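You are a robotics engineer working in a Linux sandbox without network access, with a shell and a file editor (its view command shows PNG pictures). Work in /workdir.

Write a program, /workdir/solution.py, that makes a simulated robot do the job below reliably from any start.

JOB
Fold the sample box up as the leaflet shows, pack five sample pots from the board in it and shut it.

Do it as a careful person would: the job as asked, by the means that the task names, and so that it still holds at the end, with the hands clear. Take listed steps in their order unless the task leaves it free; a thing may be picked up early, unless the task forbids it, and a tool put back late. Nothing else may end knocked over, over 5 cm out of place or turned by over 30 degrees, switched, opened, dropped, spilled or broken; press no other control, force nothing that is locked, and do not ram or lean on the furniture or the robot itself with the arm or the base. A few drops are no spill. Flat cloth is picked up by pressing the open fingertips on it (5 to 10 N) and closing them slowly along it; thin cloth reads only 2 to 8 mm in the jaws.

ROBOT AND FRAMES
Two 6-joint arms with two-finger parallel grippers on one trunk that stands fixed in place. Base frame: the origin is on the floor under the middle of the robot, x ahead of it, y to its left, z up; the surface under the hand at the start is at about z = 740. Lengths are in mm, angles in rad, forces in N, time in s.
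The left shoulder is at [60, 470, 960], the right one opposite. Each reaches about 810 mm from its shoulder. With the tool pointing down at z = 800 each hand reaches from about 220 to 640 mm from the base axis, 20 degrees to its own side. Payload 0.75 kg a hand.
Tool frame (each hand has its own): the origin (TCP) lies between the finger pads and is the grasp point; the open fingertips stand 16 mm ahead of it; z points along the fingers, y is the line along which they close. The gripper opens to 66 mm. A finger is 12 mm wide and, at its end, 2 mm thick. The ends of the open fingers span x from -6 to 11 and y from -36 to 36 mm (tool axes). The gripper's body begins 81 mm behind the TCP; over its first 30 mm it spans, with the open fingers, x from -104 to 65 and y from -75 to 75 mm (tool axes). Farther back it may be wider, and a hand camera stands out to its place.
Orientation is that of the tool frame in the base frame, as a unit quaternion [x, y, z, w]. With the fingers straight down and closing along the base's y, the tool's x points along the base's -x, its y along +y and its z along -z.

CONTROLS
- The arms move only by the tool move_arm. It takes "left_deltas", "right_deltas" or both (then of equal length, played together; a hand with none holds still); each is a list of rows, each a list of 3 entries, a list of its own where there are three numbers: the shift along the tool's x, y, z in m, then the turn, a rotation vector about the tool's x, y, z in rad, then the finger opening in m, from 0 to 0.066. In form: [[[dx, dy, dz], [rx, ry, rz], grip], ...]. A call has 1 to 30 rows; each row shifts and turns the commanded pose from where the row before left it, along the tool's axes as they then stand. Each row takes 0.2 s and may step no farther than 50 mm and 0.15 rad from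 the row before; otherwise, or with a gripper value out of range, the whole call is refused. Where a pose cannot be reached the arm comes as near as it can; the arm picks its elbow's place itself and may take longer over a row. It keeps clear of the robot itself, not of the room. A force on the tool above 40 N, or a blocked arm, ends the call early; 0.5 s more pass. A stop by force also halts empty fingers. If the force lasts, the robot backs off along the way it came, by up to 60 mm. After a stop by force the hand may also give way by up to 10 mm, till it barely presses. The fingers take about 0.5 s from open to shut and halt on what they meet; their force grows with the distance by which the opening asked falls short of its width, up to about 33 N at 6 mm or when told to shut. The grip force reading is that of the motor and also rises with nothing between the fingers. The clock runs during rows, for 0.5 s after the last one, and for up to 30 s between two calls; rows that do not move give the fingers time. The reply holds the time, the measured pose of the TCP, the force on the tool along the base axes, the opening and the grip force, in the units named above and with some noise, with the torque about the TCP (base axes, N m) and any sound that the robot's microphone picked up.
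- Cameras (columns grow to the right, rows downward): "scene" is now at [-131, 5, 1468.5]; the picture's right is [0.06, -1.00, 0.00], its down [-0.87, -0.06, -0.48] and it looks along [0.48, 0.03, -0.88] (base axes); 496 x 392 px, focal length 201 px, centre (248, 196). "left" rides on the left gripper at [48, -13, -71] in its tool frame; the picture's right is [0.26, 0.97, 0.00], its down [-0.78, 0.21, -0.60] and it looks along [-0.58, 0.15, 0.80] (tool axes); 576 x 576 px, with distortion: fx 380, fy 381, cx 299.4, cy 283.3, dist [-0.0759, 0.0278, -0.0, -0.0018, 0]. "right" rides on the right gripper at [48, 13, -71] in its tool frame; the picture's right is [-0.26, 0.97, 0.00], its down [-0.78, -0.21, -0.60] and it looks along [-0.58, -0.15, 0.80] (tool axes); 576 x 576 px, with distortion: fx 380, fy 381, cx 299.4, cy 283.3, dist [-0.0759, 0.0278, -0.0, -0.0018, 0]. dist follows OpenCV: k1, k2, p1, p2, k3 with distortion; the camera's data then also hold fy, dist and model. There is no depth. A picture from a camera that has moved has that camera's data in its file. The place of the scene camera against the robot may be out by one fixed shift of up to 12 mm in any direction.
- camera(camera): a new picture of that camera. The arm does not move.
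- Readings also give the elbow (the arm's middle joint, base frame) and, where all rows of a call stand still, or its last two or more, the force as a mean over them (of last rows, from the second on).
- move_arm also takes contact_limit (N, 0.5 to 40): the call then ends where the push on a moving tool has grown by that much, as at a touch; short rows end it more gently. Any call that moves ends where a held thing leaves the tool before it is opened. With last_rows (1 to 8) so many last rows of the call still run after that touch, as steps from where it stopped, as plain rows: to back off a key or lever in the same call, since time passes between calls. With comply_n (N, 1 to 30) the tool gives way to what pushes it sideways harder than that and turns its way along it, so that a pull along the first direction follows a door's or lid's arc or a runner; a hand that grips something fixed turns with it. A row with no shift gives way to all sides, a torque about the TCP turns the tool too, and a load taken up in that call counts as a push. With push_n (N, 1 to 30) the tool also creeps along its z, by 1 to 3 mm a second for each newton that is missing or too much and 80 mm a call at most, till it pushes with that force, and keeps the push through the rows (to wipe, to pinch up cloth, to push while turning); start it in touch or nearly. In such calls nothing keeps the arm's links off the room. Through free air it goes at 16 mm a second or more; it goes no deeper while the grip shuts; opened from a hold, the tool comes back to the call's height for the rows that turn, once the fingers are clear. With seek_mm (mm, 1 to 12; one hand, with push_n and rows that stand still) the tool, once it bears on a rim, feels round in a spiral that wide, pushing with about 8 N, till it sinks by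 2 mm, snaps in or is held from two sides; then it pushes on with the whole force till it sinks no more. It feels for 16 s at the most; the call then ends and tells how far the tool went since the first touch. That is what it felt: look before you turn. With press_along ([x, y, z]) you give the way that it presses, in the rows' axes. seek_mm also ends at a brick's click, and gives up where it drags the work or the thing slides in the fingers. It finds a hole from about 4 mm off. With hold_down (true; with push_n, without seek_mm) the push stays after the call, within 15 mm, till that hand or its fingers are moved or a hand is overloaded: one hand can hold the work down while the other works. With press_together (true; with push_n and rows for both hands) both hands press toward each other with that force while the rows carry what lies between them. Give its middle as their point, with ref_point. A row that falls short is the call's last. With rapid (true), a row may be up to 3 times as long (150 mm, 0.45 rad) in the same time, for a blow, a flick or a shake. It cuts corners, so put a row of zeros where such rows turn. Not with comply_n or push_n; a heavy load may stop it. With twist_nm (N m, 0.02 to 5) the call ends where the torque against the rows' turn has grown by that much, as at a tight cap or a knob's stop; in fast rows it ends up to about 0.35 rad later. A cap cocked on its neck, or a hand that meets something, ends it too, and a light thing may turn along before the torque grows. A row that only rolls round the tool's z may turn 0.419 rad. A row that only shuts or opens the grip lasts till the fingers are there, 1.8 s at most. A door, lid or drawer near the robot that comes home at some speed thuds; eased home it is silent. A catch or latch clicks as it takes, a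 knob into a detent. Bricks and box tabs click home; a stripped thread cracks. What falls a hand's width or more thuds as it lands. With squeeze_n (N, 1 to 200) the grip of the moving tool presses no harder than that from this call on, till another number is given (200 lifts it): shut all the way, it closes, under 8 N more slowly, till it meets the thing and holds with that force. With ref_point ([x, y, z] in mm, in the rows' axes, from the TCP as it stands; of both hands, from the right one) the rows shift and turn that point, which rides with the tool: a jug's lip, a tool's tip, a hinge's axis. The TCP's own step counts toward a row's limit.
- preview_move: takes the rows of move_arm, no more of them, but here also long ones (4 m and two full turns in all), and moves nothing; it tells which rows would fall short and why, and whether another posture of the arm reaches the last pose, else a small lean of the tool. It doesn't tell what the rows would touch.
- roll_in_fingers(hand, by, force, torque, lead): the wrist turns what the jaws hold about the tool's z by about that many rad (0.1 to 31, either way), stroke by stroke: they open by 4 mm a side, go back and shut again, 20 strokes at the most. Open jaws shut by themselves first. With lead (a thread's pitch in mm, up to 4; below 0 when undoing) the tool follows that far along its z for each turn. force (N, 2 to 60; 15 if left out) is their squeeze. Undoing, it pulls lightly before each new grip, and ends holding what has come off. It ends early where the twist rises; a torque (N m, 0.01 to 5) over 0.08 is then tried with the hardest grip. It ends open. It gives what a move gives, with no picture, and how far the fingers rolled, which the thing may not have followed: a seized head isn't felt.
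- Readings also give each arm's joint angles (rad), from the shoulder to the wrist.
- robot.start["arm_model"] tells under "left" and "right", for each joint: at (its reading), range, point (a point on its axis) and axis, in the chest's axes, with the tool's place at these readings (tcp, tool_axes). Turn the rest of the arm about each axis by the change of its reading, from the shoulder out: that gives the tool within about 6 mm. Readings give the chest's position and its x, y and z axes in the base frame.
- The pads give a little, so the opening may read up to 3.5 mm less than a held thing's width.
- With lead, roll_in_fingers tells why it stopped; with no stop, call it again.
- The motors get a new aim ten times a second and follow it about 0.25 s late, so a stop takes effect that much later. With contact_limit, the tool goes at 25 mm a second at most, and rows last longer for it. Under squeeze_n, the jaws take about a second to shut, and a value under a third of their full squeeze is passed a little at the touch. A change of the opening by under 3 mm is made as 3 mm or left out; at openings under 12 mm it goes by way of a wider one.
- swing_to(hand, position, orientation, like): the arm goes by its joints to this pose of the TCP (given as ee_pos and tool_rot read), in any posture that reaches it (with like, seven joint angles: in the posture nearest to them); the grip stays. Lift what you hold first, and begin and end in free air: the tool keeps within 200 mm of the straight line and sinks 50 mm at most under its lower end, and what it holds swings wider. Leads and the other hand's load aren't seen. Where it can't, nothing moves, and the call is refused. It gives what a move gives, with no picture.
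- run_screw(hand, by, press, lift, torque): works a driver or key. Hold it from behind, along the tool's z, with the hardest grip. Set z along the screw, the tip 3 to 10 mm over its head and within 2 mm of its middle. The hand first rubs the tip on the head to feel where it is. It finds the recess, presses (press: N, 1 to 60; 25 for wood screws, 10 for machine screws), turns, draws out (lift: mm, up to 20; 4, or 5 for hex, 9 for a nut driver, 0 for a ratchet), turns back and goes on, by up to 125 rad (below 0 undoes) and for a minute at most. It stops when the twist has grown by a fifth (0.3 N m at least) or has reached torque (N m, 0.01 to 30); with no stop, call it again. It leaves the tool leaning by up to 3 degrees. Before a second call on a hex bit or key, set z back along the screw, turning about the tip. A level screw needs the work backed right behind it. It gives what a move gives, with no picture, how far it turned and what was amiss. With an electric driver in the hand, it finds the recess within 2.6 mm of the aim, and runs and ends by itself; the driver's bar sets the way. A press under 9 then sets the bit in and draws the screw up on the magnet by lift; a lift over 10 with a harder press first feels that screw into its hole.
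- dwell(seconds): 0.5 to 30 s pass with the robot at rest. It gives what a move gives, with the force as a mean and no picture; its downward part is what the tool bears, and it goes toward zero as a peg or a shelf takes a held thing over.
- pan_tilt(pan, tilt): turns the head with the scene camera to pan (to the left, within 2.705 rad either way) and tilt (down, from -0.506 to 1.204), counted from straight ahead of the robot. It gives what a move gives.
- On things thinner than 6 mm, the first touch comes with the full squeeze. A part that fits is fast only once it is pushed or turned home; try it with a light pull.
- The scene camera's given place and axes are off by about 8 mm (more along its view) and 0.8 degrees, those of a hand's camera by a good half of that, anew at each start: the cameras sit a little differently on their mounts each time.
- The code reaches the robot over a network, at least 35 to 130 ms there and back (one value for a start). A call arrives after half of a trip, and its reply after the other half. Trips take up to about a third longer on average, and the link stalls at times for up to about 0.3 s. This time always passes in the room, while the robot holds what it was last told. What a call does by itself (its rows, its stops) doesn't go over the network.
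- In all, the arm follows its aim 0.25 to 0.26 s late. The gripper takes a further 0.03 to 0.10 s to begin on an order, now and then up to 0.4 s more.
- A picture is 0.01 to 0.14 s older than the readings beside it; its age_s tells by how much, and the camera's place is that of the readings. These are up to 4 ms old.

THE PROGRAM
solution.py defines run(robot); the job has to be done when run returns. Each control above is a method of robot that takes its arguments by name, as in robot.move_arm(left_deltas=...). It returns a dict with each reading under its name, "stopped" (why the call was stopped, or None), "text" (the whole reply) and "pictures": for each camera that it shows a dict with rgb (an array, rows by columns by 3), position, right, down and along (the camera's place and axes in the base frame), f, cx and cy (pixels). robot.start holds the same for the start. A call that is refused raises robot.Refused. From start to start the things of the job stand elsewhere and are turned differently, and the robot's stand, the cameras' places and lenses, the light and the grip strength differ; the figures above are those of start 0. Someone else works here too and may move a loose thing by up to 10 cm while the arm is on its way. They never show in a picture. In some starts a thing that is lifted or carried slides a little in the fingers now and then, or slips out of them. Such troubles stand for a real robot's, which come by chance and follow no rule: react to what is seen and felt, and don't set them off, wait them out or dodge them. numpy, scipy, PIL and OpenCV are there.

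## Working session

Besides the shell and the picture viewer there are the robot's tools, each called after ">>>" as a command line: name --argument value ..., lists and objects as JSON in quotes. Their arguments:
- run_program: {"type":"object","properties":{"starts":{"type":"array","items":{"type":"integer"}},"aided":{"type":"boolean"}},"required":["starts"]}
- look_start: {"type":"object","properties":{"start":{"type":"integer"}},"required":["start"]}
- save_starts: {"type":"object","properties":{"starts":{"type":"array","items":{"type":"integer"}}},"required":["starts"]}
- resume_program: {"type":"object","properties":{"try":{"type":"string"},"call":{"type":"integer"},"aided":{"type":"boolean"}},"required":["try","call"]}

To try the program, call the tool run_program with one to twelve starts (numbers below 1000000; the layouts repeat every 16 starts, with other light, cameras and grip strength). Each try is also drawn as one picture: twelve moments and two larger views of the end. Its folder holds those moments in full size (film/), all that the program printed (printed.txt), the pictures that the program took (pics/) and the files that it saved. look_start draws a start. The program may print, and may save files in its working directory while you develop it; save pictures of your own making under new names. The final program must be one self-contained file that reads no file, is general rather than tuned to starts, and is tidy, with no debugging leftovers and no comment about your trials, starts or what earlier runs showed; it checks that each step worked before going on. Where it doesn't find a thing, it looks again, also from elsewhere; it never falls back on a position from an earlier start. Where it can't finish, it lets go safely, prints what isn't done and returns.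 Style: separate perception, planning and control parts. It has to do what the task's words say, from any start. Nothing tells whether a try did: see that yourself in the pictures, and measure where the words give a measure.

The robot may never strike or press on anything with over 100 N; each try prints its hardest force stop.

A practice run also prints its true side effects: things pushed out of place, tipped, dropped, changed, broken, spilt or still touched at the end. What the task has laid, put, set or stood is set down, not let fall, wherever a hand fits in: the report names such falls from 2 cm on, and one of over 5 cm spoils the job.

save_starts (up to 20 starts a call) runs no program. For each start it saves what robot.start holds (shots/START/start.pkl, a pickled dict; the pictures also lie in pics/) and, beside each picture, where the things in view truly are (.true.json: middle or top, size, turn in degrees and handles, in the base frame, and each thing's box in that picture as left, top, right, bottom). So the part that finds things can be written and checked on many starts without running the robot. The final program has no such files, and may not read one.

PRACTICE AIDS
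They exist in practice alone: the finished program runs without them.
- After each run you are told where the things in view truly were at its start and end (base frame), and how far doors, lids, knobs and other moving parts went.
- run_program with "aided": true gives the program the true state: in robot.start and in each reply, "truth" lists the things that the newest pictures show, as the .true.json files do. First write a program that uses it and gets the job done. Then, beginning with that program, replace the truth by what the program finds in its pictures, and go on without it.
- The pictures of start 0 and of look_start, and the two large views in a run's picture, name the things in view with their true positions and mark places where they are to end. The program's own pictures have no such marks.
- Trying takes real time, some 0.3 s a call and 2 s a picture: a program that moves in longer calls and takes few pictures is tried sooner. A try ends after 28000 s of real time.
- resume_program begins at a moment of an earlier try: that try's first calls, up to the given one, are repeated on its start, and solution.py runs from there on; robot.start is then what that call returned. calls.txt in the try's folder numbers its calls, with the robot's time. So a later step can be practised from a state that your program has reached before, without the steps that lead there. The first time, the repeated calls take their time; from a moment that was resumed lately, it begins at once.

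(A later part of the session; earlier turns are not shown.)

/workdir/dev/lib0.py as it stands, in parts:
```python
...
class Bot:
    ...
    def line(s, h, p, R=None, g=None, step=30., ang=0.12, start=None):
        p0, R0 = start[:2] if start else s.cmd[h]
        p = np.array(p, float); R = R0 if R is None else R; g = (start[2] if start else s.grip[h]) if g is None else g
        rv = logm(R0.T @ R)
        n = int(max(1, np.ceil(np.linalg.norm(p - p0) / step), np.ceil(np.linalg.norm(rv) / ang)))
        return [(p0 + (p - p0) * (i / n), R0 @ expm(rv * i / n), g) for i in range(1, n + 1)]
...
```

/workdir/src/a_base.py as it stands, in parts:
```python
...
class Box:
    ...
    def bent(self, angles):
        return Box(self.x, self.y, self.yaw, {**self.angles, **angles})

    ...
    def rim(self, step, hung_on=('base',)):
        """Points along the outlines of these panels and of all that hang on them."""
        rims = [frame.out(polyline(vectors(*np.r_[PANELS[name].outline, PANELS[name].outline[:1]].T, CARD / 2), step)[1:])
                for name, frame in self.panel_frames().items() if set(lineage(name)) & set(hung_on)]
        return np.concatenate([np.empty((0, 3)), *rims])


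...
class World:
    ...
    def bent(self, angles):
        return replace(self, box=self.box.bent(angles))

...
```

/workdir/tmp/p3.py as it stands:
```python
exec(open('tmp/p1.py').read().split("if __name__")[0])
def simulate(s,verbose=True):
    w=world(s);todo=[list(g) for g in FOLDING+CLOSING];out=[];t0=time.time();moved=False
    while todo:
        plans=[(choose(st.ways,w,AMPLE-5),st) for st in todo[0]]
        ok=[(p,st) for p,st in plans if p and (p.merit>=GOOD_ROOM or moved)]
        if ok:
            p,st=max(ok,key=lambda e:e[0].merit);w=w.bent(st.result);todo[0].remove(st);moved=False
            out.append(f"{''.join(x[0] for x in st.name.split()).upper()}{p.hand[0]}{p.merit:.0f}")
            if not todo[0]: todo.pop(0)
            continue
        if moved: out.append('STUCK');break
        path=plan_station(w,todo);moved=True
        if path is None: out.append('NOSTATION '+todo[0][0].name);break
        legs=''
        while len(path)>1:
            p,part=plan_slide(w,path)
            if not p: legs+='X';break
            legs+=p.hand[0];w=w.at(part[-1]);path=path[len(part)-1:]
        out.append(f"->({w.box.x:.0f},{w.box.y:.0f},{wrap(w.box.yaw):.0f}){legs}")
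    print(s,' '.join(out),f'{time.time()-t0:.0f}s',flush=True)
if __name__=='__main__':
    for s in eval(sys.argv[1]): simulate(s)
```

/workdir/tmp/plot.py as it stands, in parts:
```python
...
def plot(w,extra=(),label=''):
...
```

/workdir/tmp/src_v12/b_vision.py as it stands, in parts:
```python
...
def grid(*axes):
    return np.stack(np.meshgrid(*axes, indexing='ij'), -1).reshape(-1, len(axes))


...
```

```bash
cd /workdir && for s in 17 23 26 27 19 22; do echo "--- $s"; grep -E "TROUBLE|STOP|BOARD" runs/107_start$s/out.txt | cut -c1-150; done; echo; cut -c1-140 runs/107_start18/out.txt | sed -n '/== left side/,$p' | head -60
```

```text
--- 17
   STOP 268 move_arm stopped in row 21 (left hand): the force on the tool passed its limit at 55 N (the reading
   TROUBLE the left hand was stopped: stopped in row 21 (left hand): the force on the tool passed its limit at 55 N (the readings are from after the s
   TROUBLE the pot is not between the fingers | 336,104,-32 
   STOP 636 move_arm stopped in row 4 (right hand): the held thing left the tool; the commanded pose is now the
--- 23
   STOP 239 move_arm stopped in row 11 (left hand): the force on the tool passed its limit at 51 N (the reading
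   TROUBLE the left hand was stopped: stopped in row 11 (left hand): the force on the tool passed its limit at 51 N (the readings are from after the s
   STOP 557 move_arm stopped in row 3 (right hand): the held thing left the tool; the commanded pose is now the
--- 26
   TROUBLE the flap is not between the fingers | 290,88,-29 
   TROUBLE the inner wall has not come down | 331,219,161 
   STOP 323 move_arm stopped in row 10 (left hand): the force on the tool passed its limit at 44 N (the reading
   TROUBLE the left hand was stopped: stopped in row 10 (left hand): the force on the tool passed its limit at 44 N (the readings are from after the s
   STOP 360 move_arm stopped in row 30 (left hand): the held thing left the tool; the commanded pose is now the
   TROUBLE the inner wall has not come down | 326,218,166 
   TROUBLE the box is not where it was | 333,221,152 
   STOP 432 move_arm stopped in row 30 (left hand): the held thing left the tool; the commanded pose is now the
   STOP 433 move_arm stopped in row 1 (left hand): the held thing left the tool; the commanded pose is now the 
   STOP 725 move_arm stopped in row 3 (right hand): the held thing left the tool; the commanded pose is now the
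--- 27
   TROUBLE the right front ear may not have stayed | 411,124,-122 
   STOP 284 move_arm stopped in row 18 (left hand): the held thing left the tool; the commanded pose is now the
   STOP 289 move_arm stopped in row 20 (left hand): the force on the tool passed its limit at 57 N (the reading
   TROUBLE the left hand was stopped: stopped in row 20 (left hand): the force on the tool passed its limit at 57 N (the readings are from after the s
   STOP 331 move_arm stopped in row 21 (left hand): the force on the tool passed its limit at 44 N (the reading
   TROUBLE the left hand was stopped: stopped in row 21 (left hand): the force on the tool passed its limit at 44 N (the readings are from after the s
   TROUBLE the front wall cannot be reached | 457,111,-138 LS:88
   STOP 392 move_arm stopped in row 22 (left hand): the force on the tool passed its limit at 40 N (the reading
   TROUBLE the left hand was stopped: stopped in row 22 (left hand): the force on the tool passed its limit at 40 N (the readings are from after the s
   STOP 752 move_arm stopped in row 5 (right hand): the held thing left the tool; the commanded pose is now the
--- 19
   STOP 244 move_arm stopped in row 18 (left hand): the force on the tool passed its limit at 40 N (the reading
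   TROUBLE the left hand was stopped: stopped in row 18 (left hand): the force on the tool passed its limit at 40 N (the readings are from after the s
   STOP 288 move_arm stopped in row 21 (left hand): the force on the tool passed its limit at 58 N (the reading
   TROUBLE the left hand was stopped: stopped in row 21 (left hand): the force on the tool passed its limit at 58 N (the readings are from after the s
   STOP 329 move_arm stopped in row 20 (left hand): the force on the tool passed its limit at 57 N (the reading
   TROUBLE the left hand was stopped: stopped in row 20 (left hand): the force on the tool passed its limit at 57 N (the readings are from after the s
   STOP 360 move_arm stopped in row 21 (left hand): the force on the tool passed its limit at 46 N (the reading
   TROUBLE the left hand was stopped: stopped in row 21 (left hand): the force on the tool passed its limit at 46 N (the readings are from after the s
   TROUBLE the front wall cannot be reached | 455,113,-135 RS:87
   STOP 711 move_arm stopped in row 4 (right hand): the held thing left the tool; the commanded pose is now the
--- 22
   TROUBLE the right front ear may not have stayed | 421,343,-76 
   TROUBLE the left hand does not press where it should | 516,571,133 

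== left side call 65 t 165 290,110,-119 
   station [ 358.1   33.9 -284.9] | 290,110,-119 
   fit 71 l 0 0.79 [-4.7 -4.3  0.3] LBE:+6
   the wall is no 2.0 | 291,109,-118 LS:80
   fit 78 l 54 0.93 [-6.8 -1.9 -0.5] LBE:+6
   fit 81 l 0 0.71 [-4.7 -2.5 -0.1] LBE:+6
   the wall is no 2.0 | 331,200,-146 
   fit 88 l 54 0.89 [-5.3 -1.7 -0.3] LBE:+6
   fit 93 r 0 0.68 [-6.6  0.5 -0.9] LBE:+6
   the wall is no 1.8 | 328,150,147 
      94 move_arm r [400.2  71.7 790.2] F[1. 1. 2.] g40.0 4
      95 move_arm r [398.9  70.4 785.5] F[-2. -4.  1.] g1.8 4
      96 move_arm r [372.8 -93.6 799.5] F[ 1. -1.  0.] g10.0 24
   STOP 96 move_arm stopped in row 24 (right hand): the arm was blocked; the commanded pose is now the measure
   TROUBLE the right hand was stopped: stopped in row 24 (right hand): the arm was blocked; the commanded pose is now the measured one | 376
   fit 103 l 54 0.15 [-3.3 12.  -9.6] LBE:+6
   fit 106 s 130.0 0.82 [-6.8 -2.9 -0.2] LBE:+6
   fit 110 l 54 0.88 [-6.2 -1.3 -0.5] LBE:+6
   found | 377,7,115 BW:0 LID:-0 LS:86
   BOARD [ 388.4 -261.1    1.7] [23.4 18.6  8.9 20.9 14.1] | 377,7,115 
   station [ 355.8   35.7 -280.5] | 377,7,115 
   fit 117 r 0 0.61 [-5.6 -3.8  0.2] LBE:+6
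   the wall is no 2.0 | 378,5,115 LS:80
      118 move_arm r [425.2 -86.7 785.1] F[0. 1. 1.] g39.9 4
      119 move_arm r [425.  -87.4 783.8] F[2. 0. 4.] g2.0 4
      120 move_arm r [ 410.1 -107.6  801.1] F[ 0. -1. -0.] g8.8 12
   STOP 120 move_arm stopped in row 12 (right hand): the arm was blocked; the commanded pose is now the measure
   TROUBLE the right hand was stopped: stopped in row 12 (right hand): the arm was blocked; the commanded pose is now the measured one | 374
   fit 127 l 54 0.84 [-7.5 -1.2 -0.3] 
   found | 378,-10,112 BW:0 LBE:1
   station [ 355.5   33.8 -278.3] | 378,-10,112 
   fit 133 r 0 0.63 [-5.4  0.5 -0.5] 
   the wall is no 2.0 | 378,-9,113 
   fit 142 l 54 0.19 [-26.6 -28.7 -11.5] LFE:+6
   fit 146 s 130.0 0.81 [-6.  -2.   0.1] LFE:+6
   fit 149 l 54 0.91 [-7.  -0.9 -0.2] LFE:+6
   TROUBLE the box has not followed the hand | 359,12,119 LS:86 LBE:-3
   fit 152 l 54 0.91 [-6.7 -0.5 -0.1] LFE:+6
   found | 359,12,119 
   station [ 352.3   26.5 -281.1] | 359,12,119 
   fit 158 r 0 0.66 [-6.1  0.7 -0.6] LFE:+6
   the wall is no 2.0 | 359,13,119 LS:81
   fit 167 l 54 0.10 [ 22.   -2.  -14.3] 
   fit 171 s 130.0 0.82 [-6.4 -2.4  0.1] 
   fit 174 l 54 0.91 [-7.4 -1.6 -0.2] 
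   TROUBLE the box has not followed the hand | 359,21,120 LS:86
   fit 177 l 54 0.91 [-7.1 -1.2 -0.2] 
   found | 359,21,120 
   station [ 351.9   34.8 -280.2] | 359,21,120 
   fit 183 r 0 0.62 [-6.3 -4.5  0.7] 
   the wall is no 1.8 | 360,19,120 LS:80
   fit 191 l 54 0.13 [ 28.4 -19.2 -16. ] LFE:+6
   fit 194 s 130.0 0.81 [-5.9 -2.2 -0.8] LFE:+6
   fit 197 l 54 0.91 [-6.6 -1.5 -0.8] LFE:+6
   TROUBLE the box has not followed the hand | 358,29,122 LS:86
   fit 200 l 54 0.91 [-6.4 -1.1 -0.8] LFE:+6
   found | 358,29,122 
   station [ 351.6   27.9 -278.8] | 358,29,122 
   fit 206 r 0 0.59 [-5.7 -4.3  0. ] LFE:+6
   fit 206 r 40 0.49 [-4.7 -3.6 -1. ] LFE:+6
```

```bash
cd /workdir && cat > tmp/p7.py <<'E'
exec(open("tmp/p3.py").read().rsplit("if __name__",1)[0])
import matplotlib;matplotlib.use('Agg');import matplotlib.pyplot as plt
for p in [(377,7,115),(378,-10,112),(359,12,119),(359,21,120),(358,29,122)]:
    r=Box(*p).bent({'left side':86}).rim(5);plt.plot(r[:,0],r[:,1],'.',ms=1)
for p in [(325,215,161),(374,191,146),(331,191,117),(338,214,132),(313,181,124),(310,189,171)]:
    r=Box(*p).bent({'left side':86}).rim(5);plt.plot(r[:,0],r[:,1],'k.',ms=.3)
plt.axis('equal');plt.grid();plt.savefig('tmp/a.png',dpi=110)
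E
python tmp/p7.py 2>&1 | tail -2; ls runs/107_start18/film
```

```text
    ^^^^^^^^^^^^^^^^^
ModuleNotFoundError: No module named 'matplotlib'
00_0s.png
01_57s.png
02_109s.png
03_172s.png
04_265s.png
05_370s.png
06_509s.png
07_603s.png
08_688s.png
09_757s.png
10_835s.png
11_945s.png
```

```bash
cd /workdir && cat > tmp/p7.py <<'E'
exec(open("tmp/p3.py").read().rsplit("if __name__",1)[0])
im=np.full((700,700,3),255,np.uint8)
px=lambda p:(int(350-p[1]*1.0),int(550-p[0]*1.0))
for v in range(-300,400,100): cv2.line(im,px((-100,v)),px((550,v)),(220,220,220));cv2.line(im,px((v+200,-350)),px((v+200,350)),(220,220,220))
for p in [(325,215,161),(374,191,146),(331,191,117),(338,214,132),(310,189,171)]:
    for q in Box(*p).bent({'left side':86}).rim(4): cv2.circle(im,px(q),0,(150,150,150))
for p,c in zip([(377,7,115),(378,-10,112),(359,12,119),(359,21,120),(358,29,122)],[(255,0,0),(0,160,0),(0,0,255),(200,0,200),(0,180,200)]):
    for q in Box(*p).bent({'left side':86}).rim(2): cv2.circle(im,px(q),0,c)
cv2.circle(im,px((0,0)),4,(0,0,0),-1)
f=cv2.resize(cv2.imread('runs/107_start18/film/11_945s.png'),(886,700))
cv2.imwrite('tmp/a.png',np.hstack([im,f]))
E
python tmp/p7.py 2>&1 | tail -2
```

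```text
(no output)
```

View /workdir/tmp/a.png

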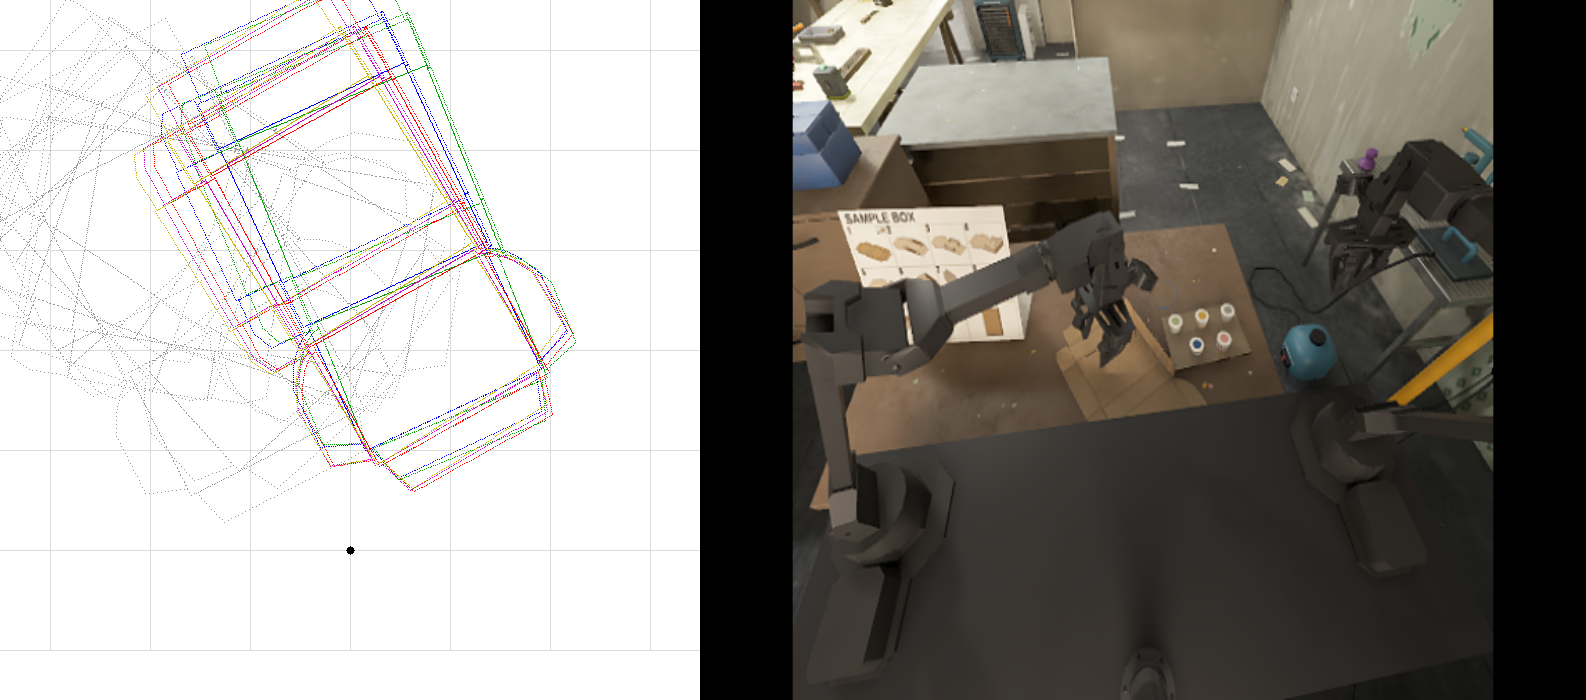

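```bash
cd /workdir; ls; wc -l src/*.py dev/*.py; ls runs | tail -15
```

```text
cam.py
dev
ed.py
edgeres.py
errfit.py
errfit2.py
final.py
fing.py
fing2.py
flatfit.py
geo_truth.py
ident.py
ident2.py
ident3.py
ident4.py
kin0.py
lay.py
mk.sh
mm.py
mont.py
mosaic.py
o.sh
pics
rect.py
runs
servo.py
shape.py
shots
solution.py
src
start0
tmp
   490 src/a_base.py
   521 src/b_vision.py
   834 src/c_plan.py
   179 src/d_control.py
   578 src/e_job.py
    56 dev/ab.py
    30 dev/collect.py
    28 dev/e1.py
     9 dev/e10.py
    24 dev/e2.py
    20 dev/e3.py
    26 dev/e4.py
    22 dev/e5.py
    15 dev/e6.py
    19 dev/e7.py
    17 dev/e8.py
    19 dev/e9.py
     7 dev/full.py
   106 dev/h.py
    20 dev/l1.py
     6 dev/l2.py
   131 dev/lib0.py
   110 dev/lib1.py
    18 dev/x1.py
     8 dev/x10.py
    22 dev/x11.py
     8 dev/x12.py
    45 dev/x13.py
    38 dev/x14.py
    38 dev/x15.py
    36 dev/x2.py
     6 dev/x3.py
    29 dev/x4.py
    17 dev/x5.py
    14 dev/x6.py
    25 dev/x7.py
    36 dev/x8.py
    34 dev/x9.py
  3641 total
106_start4
106_start6
106_start8
107_start17
107_start18
107_start19
107_start21
107_start22
107_start23
107_start26
107_start27
107_start28
107_start29
107_start30
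107_start31
```

```bash
cd /workdir; cat src/a_base.py
```

```text
"""Fold a roll-end sample box, pack five pots in it and shut it.

Parts: geometry, models (arms, hands, box), perception, planning, control, and the job itself.
Lengths are in mm. Joint angles are in rad, all other angles in degrees. The box frame has its origin on the table
under the middle of the base panel, Y toward the lid and X to the right as seen from the front wall.
"""
import contextlib
import functools
import itertools
import re
from dataclasses import dataclass, field, replace

import cv2
import numpy as np
from scipy.ndimage import distance_transform_edt, map_coordinates
from scipy.sparse import coo_matrix
from scipy.sparse.csgraph import dijkstra
from scipy.spatial.distance import cdist
from scipy.spatial.transform import Rotation, Slerp


class Trouble(Exception):
    """A step cannot go on as it was planned."""


# ======================================================================================================================
# Geometry
# ======================================================================================================================

X, Y, Z = np.eye(3)


def sind(angle):
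    return np.sin(np.radians(angle))


def cosd(angle):
    return np.cos(np.radians(angle))


def unit(v):
    v = np.asarray(v, float)
    return v / np.maximum(np.linalg.norm(v, axis=-1, keepdims=True), 1e-12)


def spin(axis, angle):
    """Rotation matrices about coordinate axis 0, 1 or 2 for any array of angles in rad."""
    angle = np.asarray(angle, float)
    i, j = (axis + 1) % 3, (axis + 2) % 3
    rot = np.zeros(angle.shape + (3, 3))
    rot[..., axis, axis] = 1
    rot[..., i, i] = rot[..., j, j] = np.cos(angle)
    rot[..., j, i] = np.sin(angle)
    rot[..., i, j] = -rot[..., j, i]
    return rot


def turn(axis, degrees):
    return spin(axis, np.radians(degrees))


def from_rotvec(v):
    return cv2.Rodrigues(np.asarray(v, float))[0]


def to_rotvec(rot):
    return Rotation.from_matrix(rot).as_rotvec()


def rotate(rot, v):
    return (rot @ np.asarray(v, float)[..., None])[..., 0]


def wrap(degrees):
    return (degrees + 180.0) % 360.0 - 180.0


def vectors(x, y, z):
    return np.stack(np.broadcast_arrays(x, y, z), axis=-1).astype(float)


def ramp(start, end, step):
    """Even values after start, up to and with end, at most step apart."""
    start, end = np.asarray(start, float), np.asarray(end, float)
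    count = max(1, int(np.ceil(np.linalg.norm(end - start) / step)))
    return np.linspace(start, end, count + 1)[1:]


def polyline(points, step):
    points = np.asarray(points, float)
    return np.concatenate([points[:1]] + [ramp(a, b, step) for a, b in zip(points, points[1:])])


@dataclass
class Frame:
    origin: np.ndarray
    rot: np.ndarray

    @staticmethod
    def flat(x, y, yaw, z=0.0):
        return Frame(np.array([x, y, z], float), turn(2, yaw))

    @staticmethod
    def of_step(step):
        """The frame that is shifted by the first three numbers and turned by the last three."""
        return Frame(np.array(step[:3], float), from_rotvec(np.radians(step[3:])))

    def __matmul__(self, inner):
        return Frame(self.out(inner.origin), self.rot @ inner.rot)

    def inverse(self):
        return Frame(self.into(np.zeros(3)), self.rot.T)

    def out(self, points):
        return np.asarray(points, float) @ self.rot.T + self.origin

    def into(self, points):
        return (np.asarray(points, float) - self.origin) @ self.rot


@dataclass
class Solid:
    """A block whose upright edges may be rounded off, up to a cylinder."""
    frame: Frame
    half: tuple
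    rounding: float = 0.0

    def distance(self, points):
        beyond = np.abs(self.frame.into(points)) - self.half
        flat = beyond[..., :2] + self.rounding
        side = np.hypot(*np.moveaxis(np.maximum(flat, 0), -1, 0)) + np.minimum(flat.max(-1), 0) - self.rounding
        top = beyond[..., 2]
        return np.hypot(np.maximum(side, 0), np.maximum(top, 0)) + np.minimum(np.maximum(side, top), 0)

    def hides(self, eye, points, margin=0.0):
        start = self.frame.into(eye)
        ray = self.frame.into(points) - start + 1e-9
        half = np.add(self.half, margin)
        one, other = (-half - start) / ray, (half - start) / ray
        return np.maximum(np.minimum(one, other).max(-1), 0) < np.minimum(np.maximum(one, other).min(-1), 1)


# ======================================================================================================================
# Models: arms and hands
# ======================================================================================================================

HANDS = ('left', 'right')
OTHER = {'left': 'right', 'right': 'left'}
TABLE_Z = 740.0
SHOULDER = {'left': np.array([60.0, 470.0, 960.0]), 'right': np.array([60.0, -470.0, 960.0])}
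UPPER_ARM, FOREARM, WRIST_TO_TCP = np.array([59.5, 0.0, 300.0]), 300.0, 199.8
JOINT_RANGE = np.array([[-3.054, 3.054], [-1.815, 1.2217], [0.3, 3.107], [-3.054, 3.054], [0.25, 2.199], [-3.054, 3.054]])
JOINT_STIFFNESS = np.array([75.0, 262.0, 330.0, 70.0, 145.0, 18.0])
FULL_GAP, TIP_AHEAD, PADS = 66.0, 16.0, np.array([4.0, 0.0, 8.0])
TABLE = Solid(Frame.flat(510, 200, 0, TABLE_Z), (290, 500, 100))
PLINTH = Solid(Frame.flat(-67, 0, 0, 805), (250, 700, 33))


class Arm:
    """Where the links of one arm are, for an array of joint angles."""

    def __init__(self, hand, q):
        q = np.asarray(q, float)
        waist = spin(2, q[..., 0])
        upper = waist @ spin(1, q[..., 1])
        fore = upper @ spin(1, q[..., 2])
        rolled = fore @ spin(2, q[..., 3])
        self.rot = rolled @ spin(1, q[..., 4]) @ spin(2, q[..., 5])
        self.shoulder = np.broadcast_to(SHOULDER[hand], q.shape[:-1] + (3,))
        self.elbow = self.shoulder + upper @ UPPER_ARM
        self.wrist = self.elbow + fore[..., 2] * FOREARM
        self.tcp = self.wrist + self.rot[..., 2] * WRIST_TO_TCP
        self.axes = np.stack([waist[..., 2], waist[..., 1], waist[..., 1], fore[..., 2], rolled[..., 1],
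                              self.rot[..., 2]], axis=-2)
        self.pivots = np.stack([self.shoulder] * 2 + [self.elbow] + [self.wrist] * 3, axis=-2)

    def torques(self, point, force):
        """Joint torques in N m that go with a force at a point of the hand."""
        levers = np.cross(self.axes, point[..., None, :] - self.pivots)
        return (levers * np.asarray(force, float)[..., None, :]).sum(-1) / 1000

    def weight_torques(self):
        fore = self.wrist - self.elbow
        masses = [(0.8, self.shoulder + 0.75 * (self.elbow - self.shoulder), 1), (0.35, self.elbow + 0.35 * fore, 2),
                  (0.42, self.elbow + 0.83 * fore, 3), (0.12, self.wrist + 46 * self.rot[..., 2], 4),
                  (0.75, self.wrist + self.rot @ np.array([-10.0, 0.0, 110.0]), 5)]
        return sum(self.torques(place, -9.81 * mass * Z) * (np.arange(6) <= last) for mass, place, last in masses)

    def balls(self, gap):
        """Centres of the balls that cover fingers, hand and forearm, in the order of BALL_RADII."""
        hand = hand_balls(gap) @ np.swapaxes(self.rot, -1, -2) + self.tcp[..., None, :]
        fore = self.wrist[..., None, :] + FOREARM_BALLS[:, None] * (self.elbow - self.wrist)[..., None, :]
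        return np.concatenate([hand, fore], axis=-2)


def solve_arm(hand, tcp, rot):
    """Joint angles for tool poses, elbow up and wrist bent down. Beyond its length the arm is stretched out."""
    x, y, z = np.moveaxis(tcp - rot[..., 2] * WRIST_TO_TCP - SHOULDER[hand], -1, 0)
    upper, offset = np.linalg.norm(UPPER_ARM), np.arctan2(UPPER_ARM[0], UPPER_ARM[2])
    cosine = np.clip((x * x + y * y + z * z - upper ** 2 - FOREARM ** 2) / (2 * upper * FOREARM), -1, 1)
    bend = np.arccos(cosine)
    waist = np.arctan2(y, x)
    shoulder = np.arctan2(np.hypot(x, y), z) - np.arctan2(FOREARM * np.sin(bend), upper + FOREARM * cosine) - offset
    wrist = np.swapaxes(spin(2, waist) @ spin(1, shoulder + bend + offset), -1, -2) @ rot
    return np.stack([waist, shoulder, bend + offset, np.arctan2(wrist[..., 1, 2], wrist[..., 0, 2]),
                     np.arccos(np.clip(wrist[..., 2, 2], -1, 1)), np.arctan2(wrist[..., 2, 1], -wrist[..., 2, 0])], -1)


def cover_hand():
    """Balls (x, y, z, radius) in the tool frame, for shut fingers, and the finger that each one rides on."""
    finger = [(x, y, z, r) for xs, y, z, r in [((1, 7), 1.7, 13, 2.6), ((-1, 9), 4, 4, 4), ((-3, 10), 6, -6, 6),
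                                               ((-5, 12), 9, -18, 8), ((-10, 3, 16), 13, -33, 10),
                                               ((-16, 2, 19), 16, -48, 12), ((-10, 10), 17, -64, 12)] for x in xs]
    body = [(x, y, -85, 13) for x in (-9, 9) for y in (-64, -43, -21, 0, 21, 43, 64)]
    body += [(x, y, z, 20) for x in (-19, -2) for y in (-13, 13) for z in (-110, -135)]
    body += [(x, y, z, 17) for x, z in ((-97, -113), (-76, -121), (-50, -118)) for y in (-9, 9)]
    body += [(x, y, -84, 14) for x in (32, 52) for y in (-13, 13)]
    body += [(-3, 0, z, 40) for z in (-165, -195)]
    balls = [(x, side * y, z, r) for side in (-1, 1) for x, y, z, r in finger] + body
    return np.array(balls, float), np.repeat([-1.0, 1.0, 0.0], [len(finger), len(finger), len(body)])


HAND_BALLS, BALL_SIDES = cover_hand()
FOREARM_BALLS = np.linspace(0.15, 0.9, 6)
BALL_RADII = np.r_[HAND_BALLS[:, 3], np.full(len(FOREARM_BALLS), 36.0)]
ON_FINGER = np.r_[BALL_SIDES != 0, np.zeros(len(FOREARM_BALLS), bool)]


def hand_balls(gap):
    return HAND_BALLS[:, :3] + np.multiply.outer(np.asarray(gap, float) / 2, BALL_SIDES)[..., None] * Y


def hand_rot(heading=0.0, tilt=0.0, lean=0.0, flip=1):
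    """Fingers down, closing along the heading; the wrist tilts toward the heading and leans to the left of it.

    The finger at flip * y of the tool is the one that lies ahead."""
    upright = np.array([[0.0, flip, 0.0], [flip, 0.0, 0.0], [0.0, 0.0, -1.0]])
    return turn(2, heading) @ turn(1, tilt) @ turn(0, -np.asarray(lean, float)) @ upright


def fingertip(rot, side=0, gap=0.0):
    """In the tool frame, the lowest point of one finger's end (side +-1) or the point between the two (side 0)."""
    return vectors(4 - 5 * np.clip(10 * rot[..., 2, 0], -1, 1), np.multiply(side, gap) / 2, TIP_AHEAD)


@dataclass
class Stroke:
    """Poses of a hand in a row, with the finger gap, the opening to ask for, and the force to exert at the tip."""
    tcp: np.ndarray
    rot: np.ndarray
    tip: np.ndarray
    gap: np.ndarray
    grip: np.ndarray
    force: np.ndarray

    @staticmethod
    def of_tip(points, rot, gap=0.0, side=0, grip=None, force=(0, 0, 0)):
        points, rot = np.atleast_2d(np.asarray(points, float)), np.asarray(rot, float).reshape(-1, 3, 3)
        count = max(len(points), len(rot), np.size(gap), np.size(grip), len(np.atleast_2d(force)))
        rot, gap = np.broadcast_to(rot, (count, 3, 3)), np.broadcast_to(np.asarray(gap, float), count)
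        points = np.broadcast_to(points, (count, 3))
        grip = np.clip(np.broadcast_to(gap if grip is None else grip, count), 0, FULL_GAP)
        return Stroke(points - rotate(rot, fingertip(rot, side, gap)), rot, points, gap, grip,
                      np.broadcast_to(np.asarray(force, float), (count, 3)))

    @staticmethod
    def of_pads(points, rot, gap=0.0):
        """Poses with the middle of the finger pads at these points."""
        return Stroke.of_tip(points + rotate(rot, fingertip(rot) - PADS), rot, gap)

    def __len__(self):
        return len(self.tcp)

    def __add__(self, other):
        return Stroke(*(np.concatenate(pair) for pair in zip(vars(self).values(), vars(other).values())))

    def __getitem__(self, rows):
        rows = [rows] if np.isscalar(rows) else rows
        return Stroke(*(part[rows] for part in vars(self).values()))

    def placed(self, frame):
        return Stroke(frame.out(self.tcp), frame.rot @ self.rot, frame.out(self.tip), self.gap, self.grip,
                      self.force @ frame.rot.T)

    def shifted(self, by):
        return replace(self, tcp=self.tcp + by, tip=self.tip + by)

    def turned(self, rot):
        """The same way of the tip, with the hand turned about it."""
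        return replace(self, tcp=self.tip + (self.tcp - self.tip) @ rot.T, rot=rot @ self.rot)

    def onward(self, by, step):
        """A straight move on from the last pose."""
        shifts = ramp(np.zeros(3), by, step)
        return self[[-1] * len(shifts)].shifted(shifts)

    def pushing(self, force):
        return replace(self, force=np.broadcast_to(np.asarray(force, float), self.force.shape))

    def widened(self, by):
        """The same way of one fingertip, with the other finger so much farther from it."""
        across = self.rot[..., 1]
        side = np.sign(((self.tip - self.tcp) * across).sum(-1, keepdims=True))
        return replace(self, tcp=self.tcp - side * across * by / 2, gap=self.gap + by, grip=np.clip(self.grip + by, 0, FULL_GAP))

    def opened(self, gap):
        return replace(self, gap=np.full(len(self), float(gap)), grip=np.full(len(self), float(gap)))


# ======================================================================================================================
# Models: the box and the things around it
# ======================================================================================================================

CARD = 3.0
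POT_RADIUS, POT_HEIGHT, POT_LID, POT_COUNT = 21.0, 25.0, 9.0, 5
BOARD_HALF = (80.0, 120.0, 4.5)
LEAFLET_SHEET = np.array([(-210, -96.5, 0), (210, -96.5, 0), (210, 40, 265), (-210, 40, 265)])
TAB_SPAN, TAB_LENGTH, SLOT_SPAN, SLOT_ROW = (39, 72), 2.8, (38, 74), (-69.5, -65.5)


@dataclass
class Panel:
    """A panel of the flat blank: its outline, the middle of its crease, and the heading from it to its parent."""
    parent: str
    crease: tuple
    heading: float
    outline: list

    def __post_init__(self):
        self.outline = np.array(self.outline, float)
        self.frame = Frame.flat(*self.crease, self.heading)
        self.length = -self.frame.into(vectors(*self.outline.T, 0))[:, 0].min()

    def mirrored(self):
        return Panel(self.parent.replace('right', 'left'), (-self.crease[0], self.crease[1]), 180 - self.heading,
                     self.outline[::-1] * (-1, 1))

    def folded(self, angle):
        """The move that takes the flat panel to this angle against its parent."""
        hinge = self.frame.origin + Z * CARD / 2
        rot = self.frame.rot @ turn(1, angle) @ self.frame.rot.T
        return Frame(hinge - rot @ hinge, rot)


def cut_blank():
    def both(half):
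        return half + [(-x, y) for x, y in half[::-1]]

    panels = {
        'base': Panel('', (0, 0), 0, both([(101.5, -74), (101.5, 74)])),
        'right side': Panel('base', (101.5, 0), 180, [(101.5, -70.7), (150.8, -70.7), (150.8, 70.8), (101.5, 70.8)]),
        'right front ear': Panel('right side', (126, -70.7), 90,
                                 [(104.2, -70.7), (104.2, -129.8), (139, -129.8), (148.7, -110), (148.7, -70.7)]),
        'right back ear': Panel('right side', (126, 70.8), -90,
                                [(103.5, 70.8), (148.5, 70.8), (148.5, 108.5), (138.5, 128.6), (103.5, 128.6)]),
        'front wall': Panel('base', (0, -74), 90, both([(102.4, -123.4), (102.4, -74)])),
        'wall top': Panel('front wall', (0, -123.4), 90, both([(98.3, -130.1), (98.5, -123.4)])),
        'inner wall': Panel('wall top', (0, -130.1), 90, both([(96.7, -175.6), (98.3, -130.1)])),
        'back wall': Panel('base', (0, 74), -90, both([(101.3, 74), (101.3, 123.2)])),
        'lid': Panel('back wall', (0, 123.2), -90, both([(96.8, 123.2), (96.8, 261.2)])),
        'right lid wing': Panel('lid', (96.8, 207), 180, [(96.8, 129), (106.5, 133), (115.8, 140.7), (125.7, 153.5),
                                                          (136.4, 174.6), (136.4, 239), (96.8, 253.8)]),
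        'lid flap': Panel('lid', (0, 261.5), -90, both([(90.8, 261.5), (79.3, 300)])),
    }
    panels.update({name.replace('right', 'left'): p.mirrored() for name, p in panels.items() if 'right' in name})
    return panels


PANELS = cut_blank()


def lineage(name):
    """A panel and those that it hangs on."""
    return [name] + lineage(PANELS[name].parent) if name else []


@dataclass
class Box:
    x: float
    y: float
    yaw: float
    angles: dict = field(default_factory=lambda: dict.fromkeys(list(PANELS)[1:], 0.0))

    @property
    def frame(self):
        return on_table(self.place)

    @property
    def place(self):
        return np.array([self.x, self.y, self.yaw])

    def at(self, place):
        return Box(*map(float, place), dict(self.angles))

    def bent(self, angles):
        return Box(self.x, self.y, self.yaw, {**self.angles, **angles})

    def panel_frames(self):
        """For each panel, the frame that takes its points in the flat blank to where they now are."""
        frames = {'base': self.frame}
        for name, angle in self.angles.items():
            frames[name] = frames[PANELS[name].parent] @ PANELS[name].folded(angle)
        return frames

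    def solids(self):
        result = {}
        for name, frame in self.panel_frames().items():
            low, high = PANELS[name].outline.min(0), PANELS[name].outline.max(0)
            result[name] = Solid(frame @ Frame.flat(*(low + high) / 2, 0, CARD / 2), (*(high - low) / 2, CARD / 2))
        return result

    def raised_solids(self):
        return {name: solid for name, solid in self.solids().items() if solid.frame.origin[2] > TABLE_Z + 1.5 * CARD}

    def rim(self, step, hung_on=('base',)):
        """Points along the outlines of these panels and of all that hang on them."""
        rims = [frame.out(polyline(vectors(*np.r_[PANELS[name].outline, PANELS[name].outline[:1]].T, CARD / 2), step)[1:])
                for name, frame in self.panel_frames().items() if set(lineage(name)) & set(hung_on)]
        return np.concatenate([np.empty((0, 3)), *rims])


def apart(box, other):
    """How far the corners of two bases lie from each other, at the most."""
    corners = vectors(*PANELS['base'].outline.T, 0)
    return np.linalg.norm(box.frame.out(corners) - other.frame.out(corners), axis=1).max()


def on_table(place):
    return Frame.flat(*place, TABLE_Z)


def board_solid(place):
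    return Solid(on_table(place) @ Frame.flat(0, 0, 0, BOARD_HALF[2]), BOARD_HALF)


def leaflet_solids(place):
    """The leaning sheet and the plate that it stands on."""
    if place is None:
        return []
    (half, foot, _), (_, top, height) = LEAFLET_SHEET[1:3]
    sheet = Frame(np.array([0, (foot + top) / 2, height / 2]), turn(0, np.degrees(np.arctan2(height, top - foot))))
    return [Solid(on_table(place) @ sheet, (half, np.hypot(height, top - foot) / 2, 2)),
            Solid(on_table(place) @ Frame.flat(0, 0, 0, 10), (half, -foot, 10))]


def pot_solid(foot, margin=0.0):
    radius, half = POT_RADIUS + margin, POT_HEIGHT / 2
    return Solid(Frame.flat(foot[0], foot[1], 0, foot[2] + half), (radius, radius, half + margin), radius)


@dataclass
class World:
    """All that is known of the table: places of box, board and leaflet, feet of loose pots, spots of packed ones."""
    box: Box
    board: np.ndarray
    leaflet: np.ndarray
    pots: list
    packed: list = field(default_factory=list)

    def fixtures(self):
        return [PLINTH, board_solid(self.board), *leaflet_solids(self.leaflet), *map(pot_solid, self.pots)]

    def screens(self):
        """The things that may hide a part of the box."""
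        return self.fixtures()[1:] + self.contents()

    def contents(self):
        return [pot_solid(self.box.frame.out([x, y, CARD])) for x, y in self.packed]

    def foot(self, x, y):
        """The point on which a pot would stand here: in the box, on the board or on the table."""
        point = np.array([x, y, TABLE_Z])
        return point + Z * (CARD if self.in_box(point) else 2 * BOARD_HALF[2] * (board_solid(self.board).distance(point + Z) < 0))

    def in_box(self, point):
        return bool((np.abs(self.box.frame.into(point)[:2]) < PANELS['base'].outline.max(0)).all())

    def may_stand(self, x, y):
        """Whether a pot outside the box can be here."""
        point = self.foot(x, y) + POT_HEIGHT * Z
        return not self.in_box(point) and all(solid.distance(point) > 0 for solid in [PLINTH, *leaflet_solids(self.leaflet)])

    def without(self, pot):
        return replace(self, pots=[other for other in self.pots if np.linalg.norm(other - pot) > POT_RADIUS])

    def bent(self, angles):
        return replace(self, box=self.box.bent(angles))

    def at(self, place):
        return replace(self, box=self.box.at(place))
```

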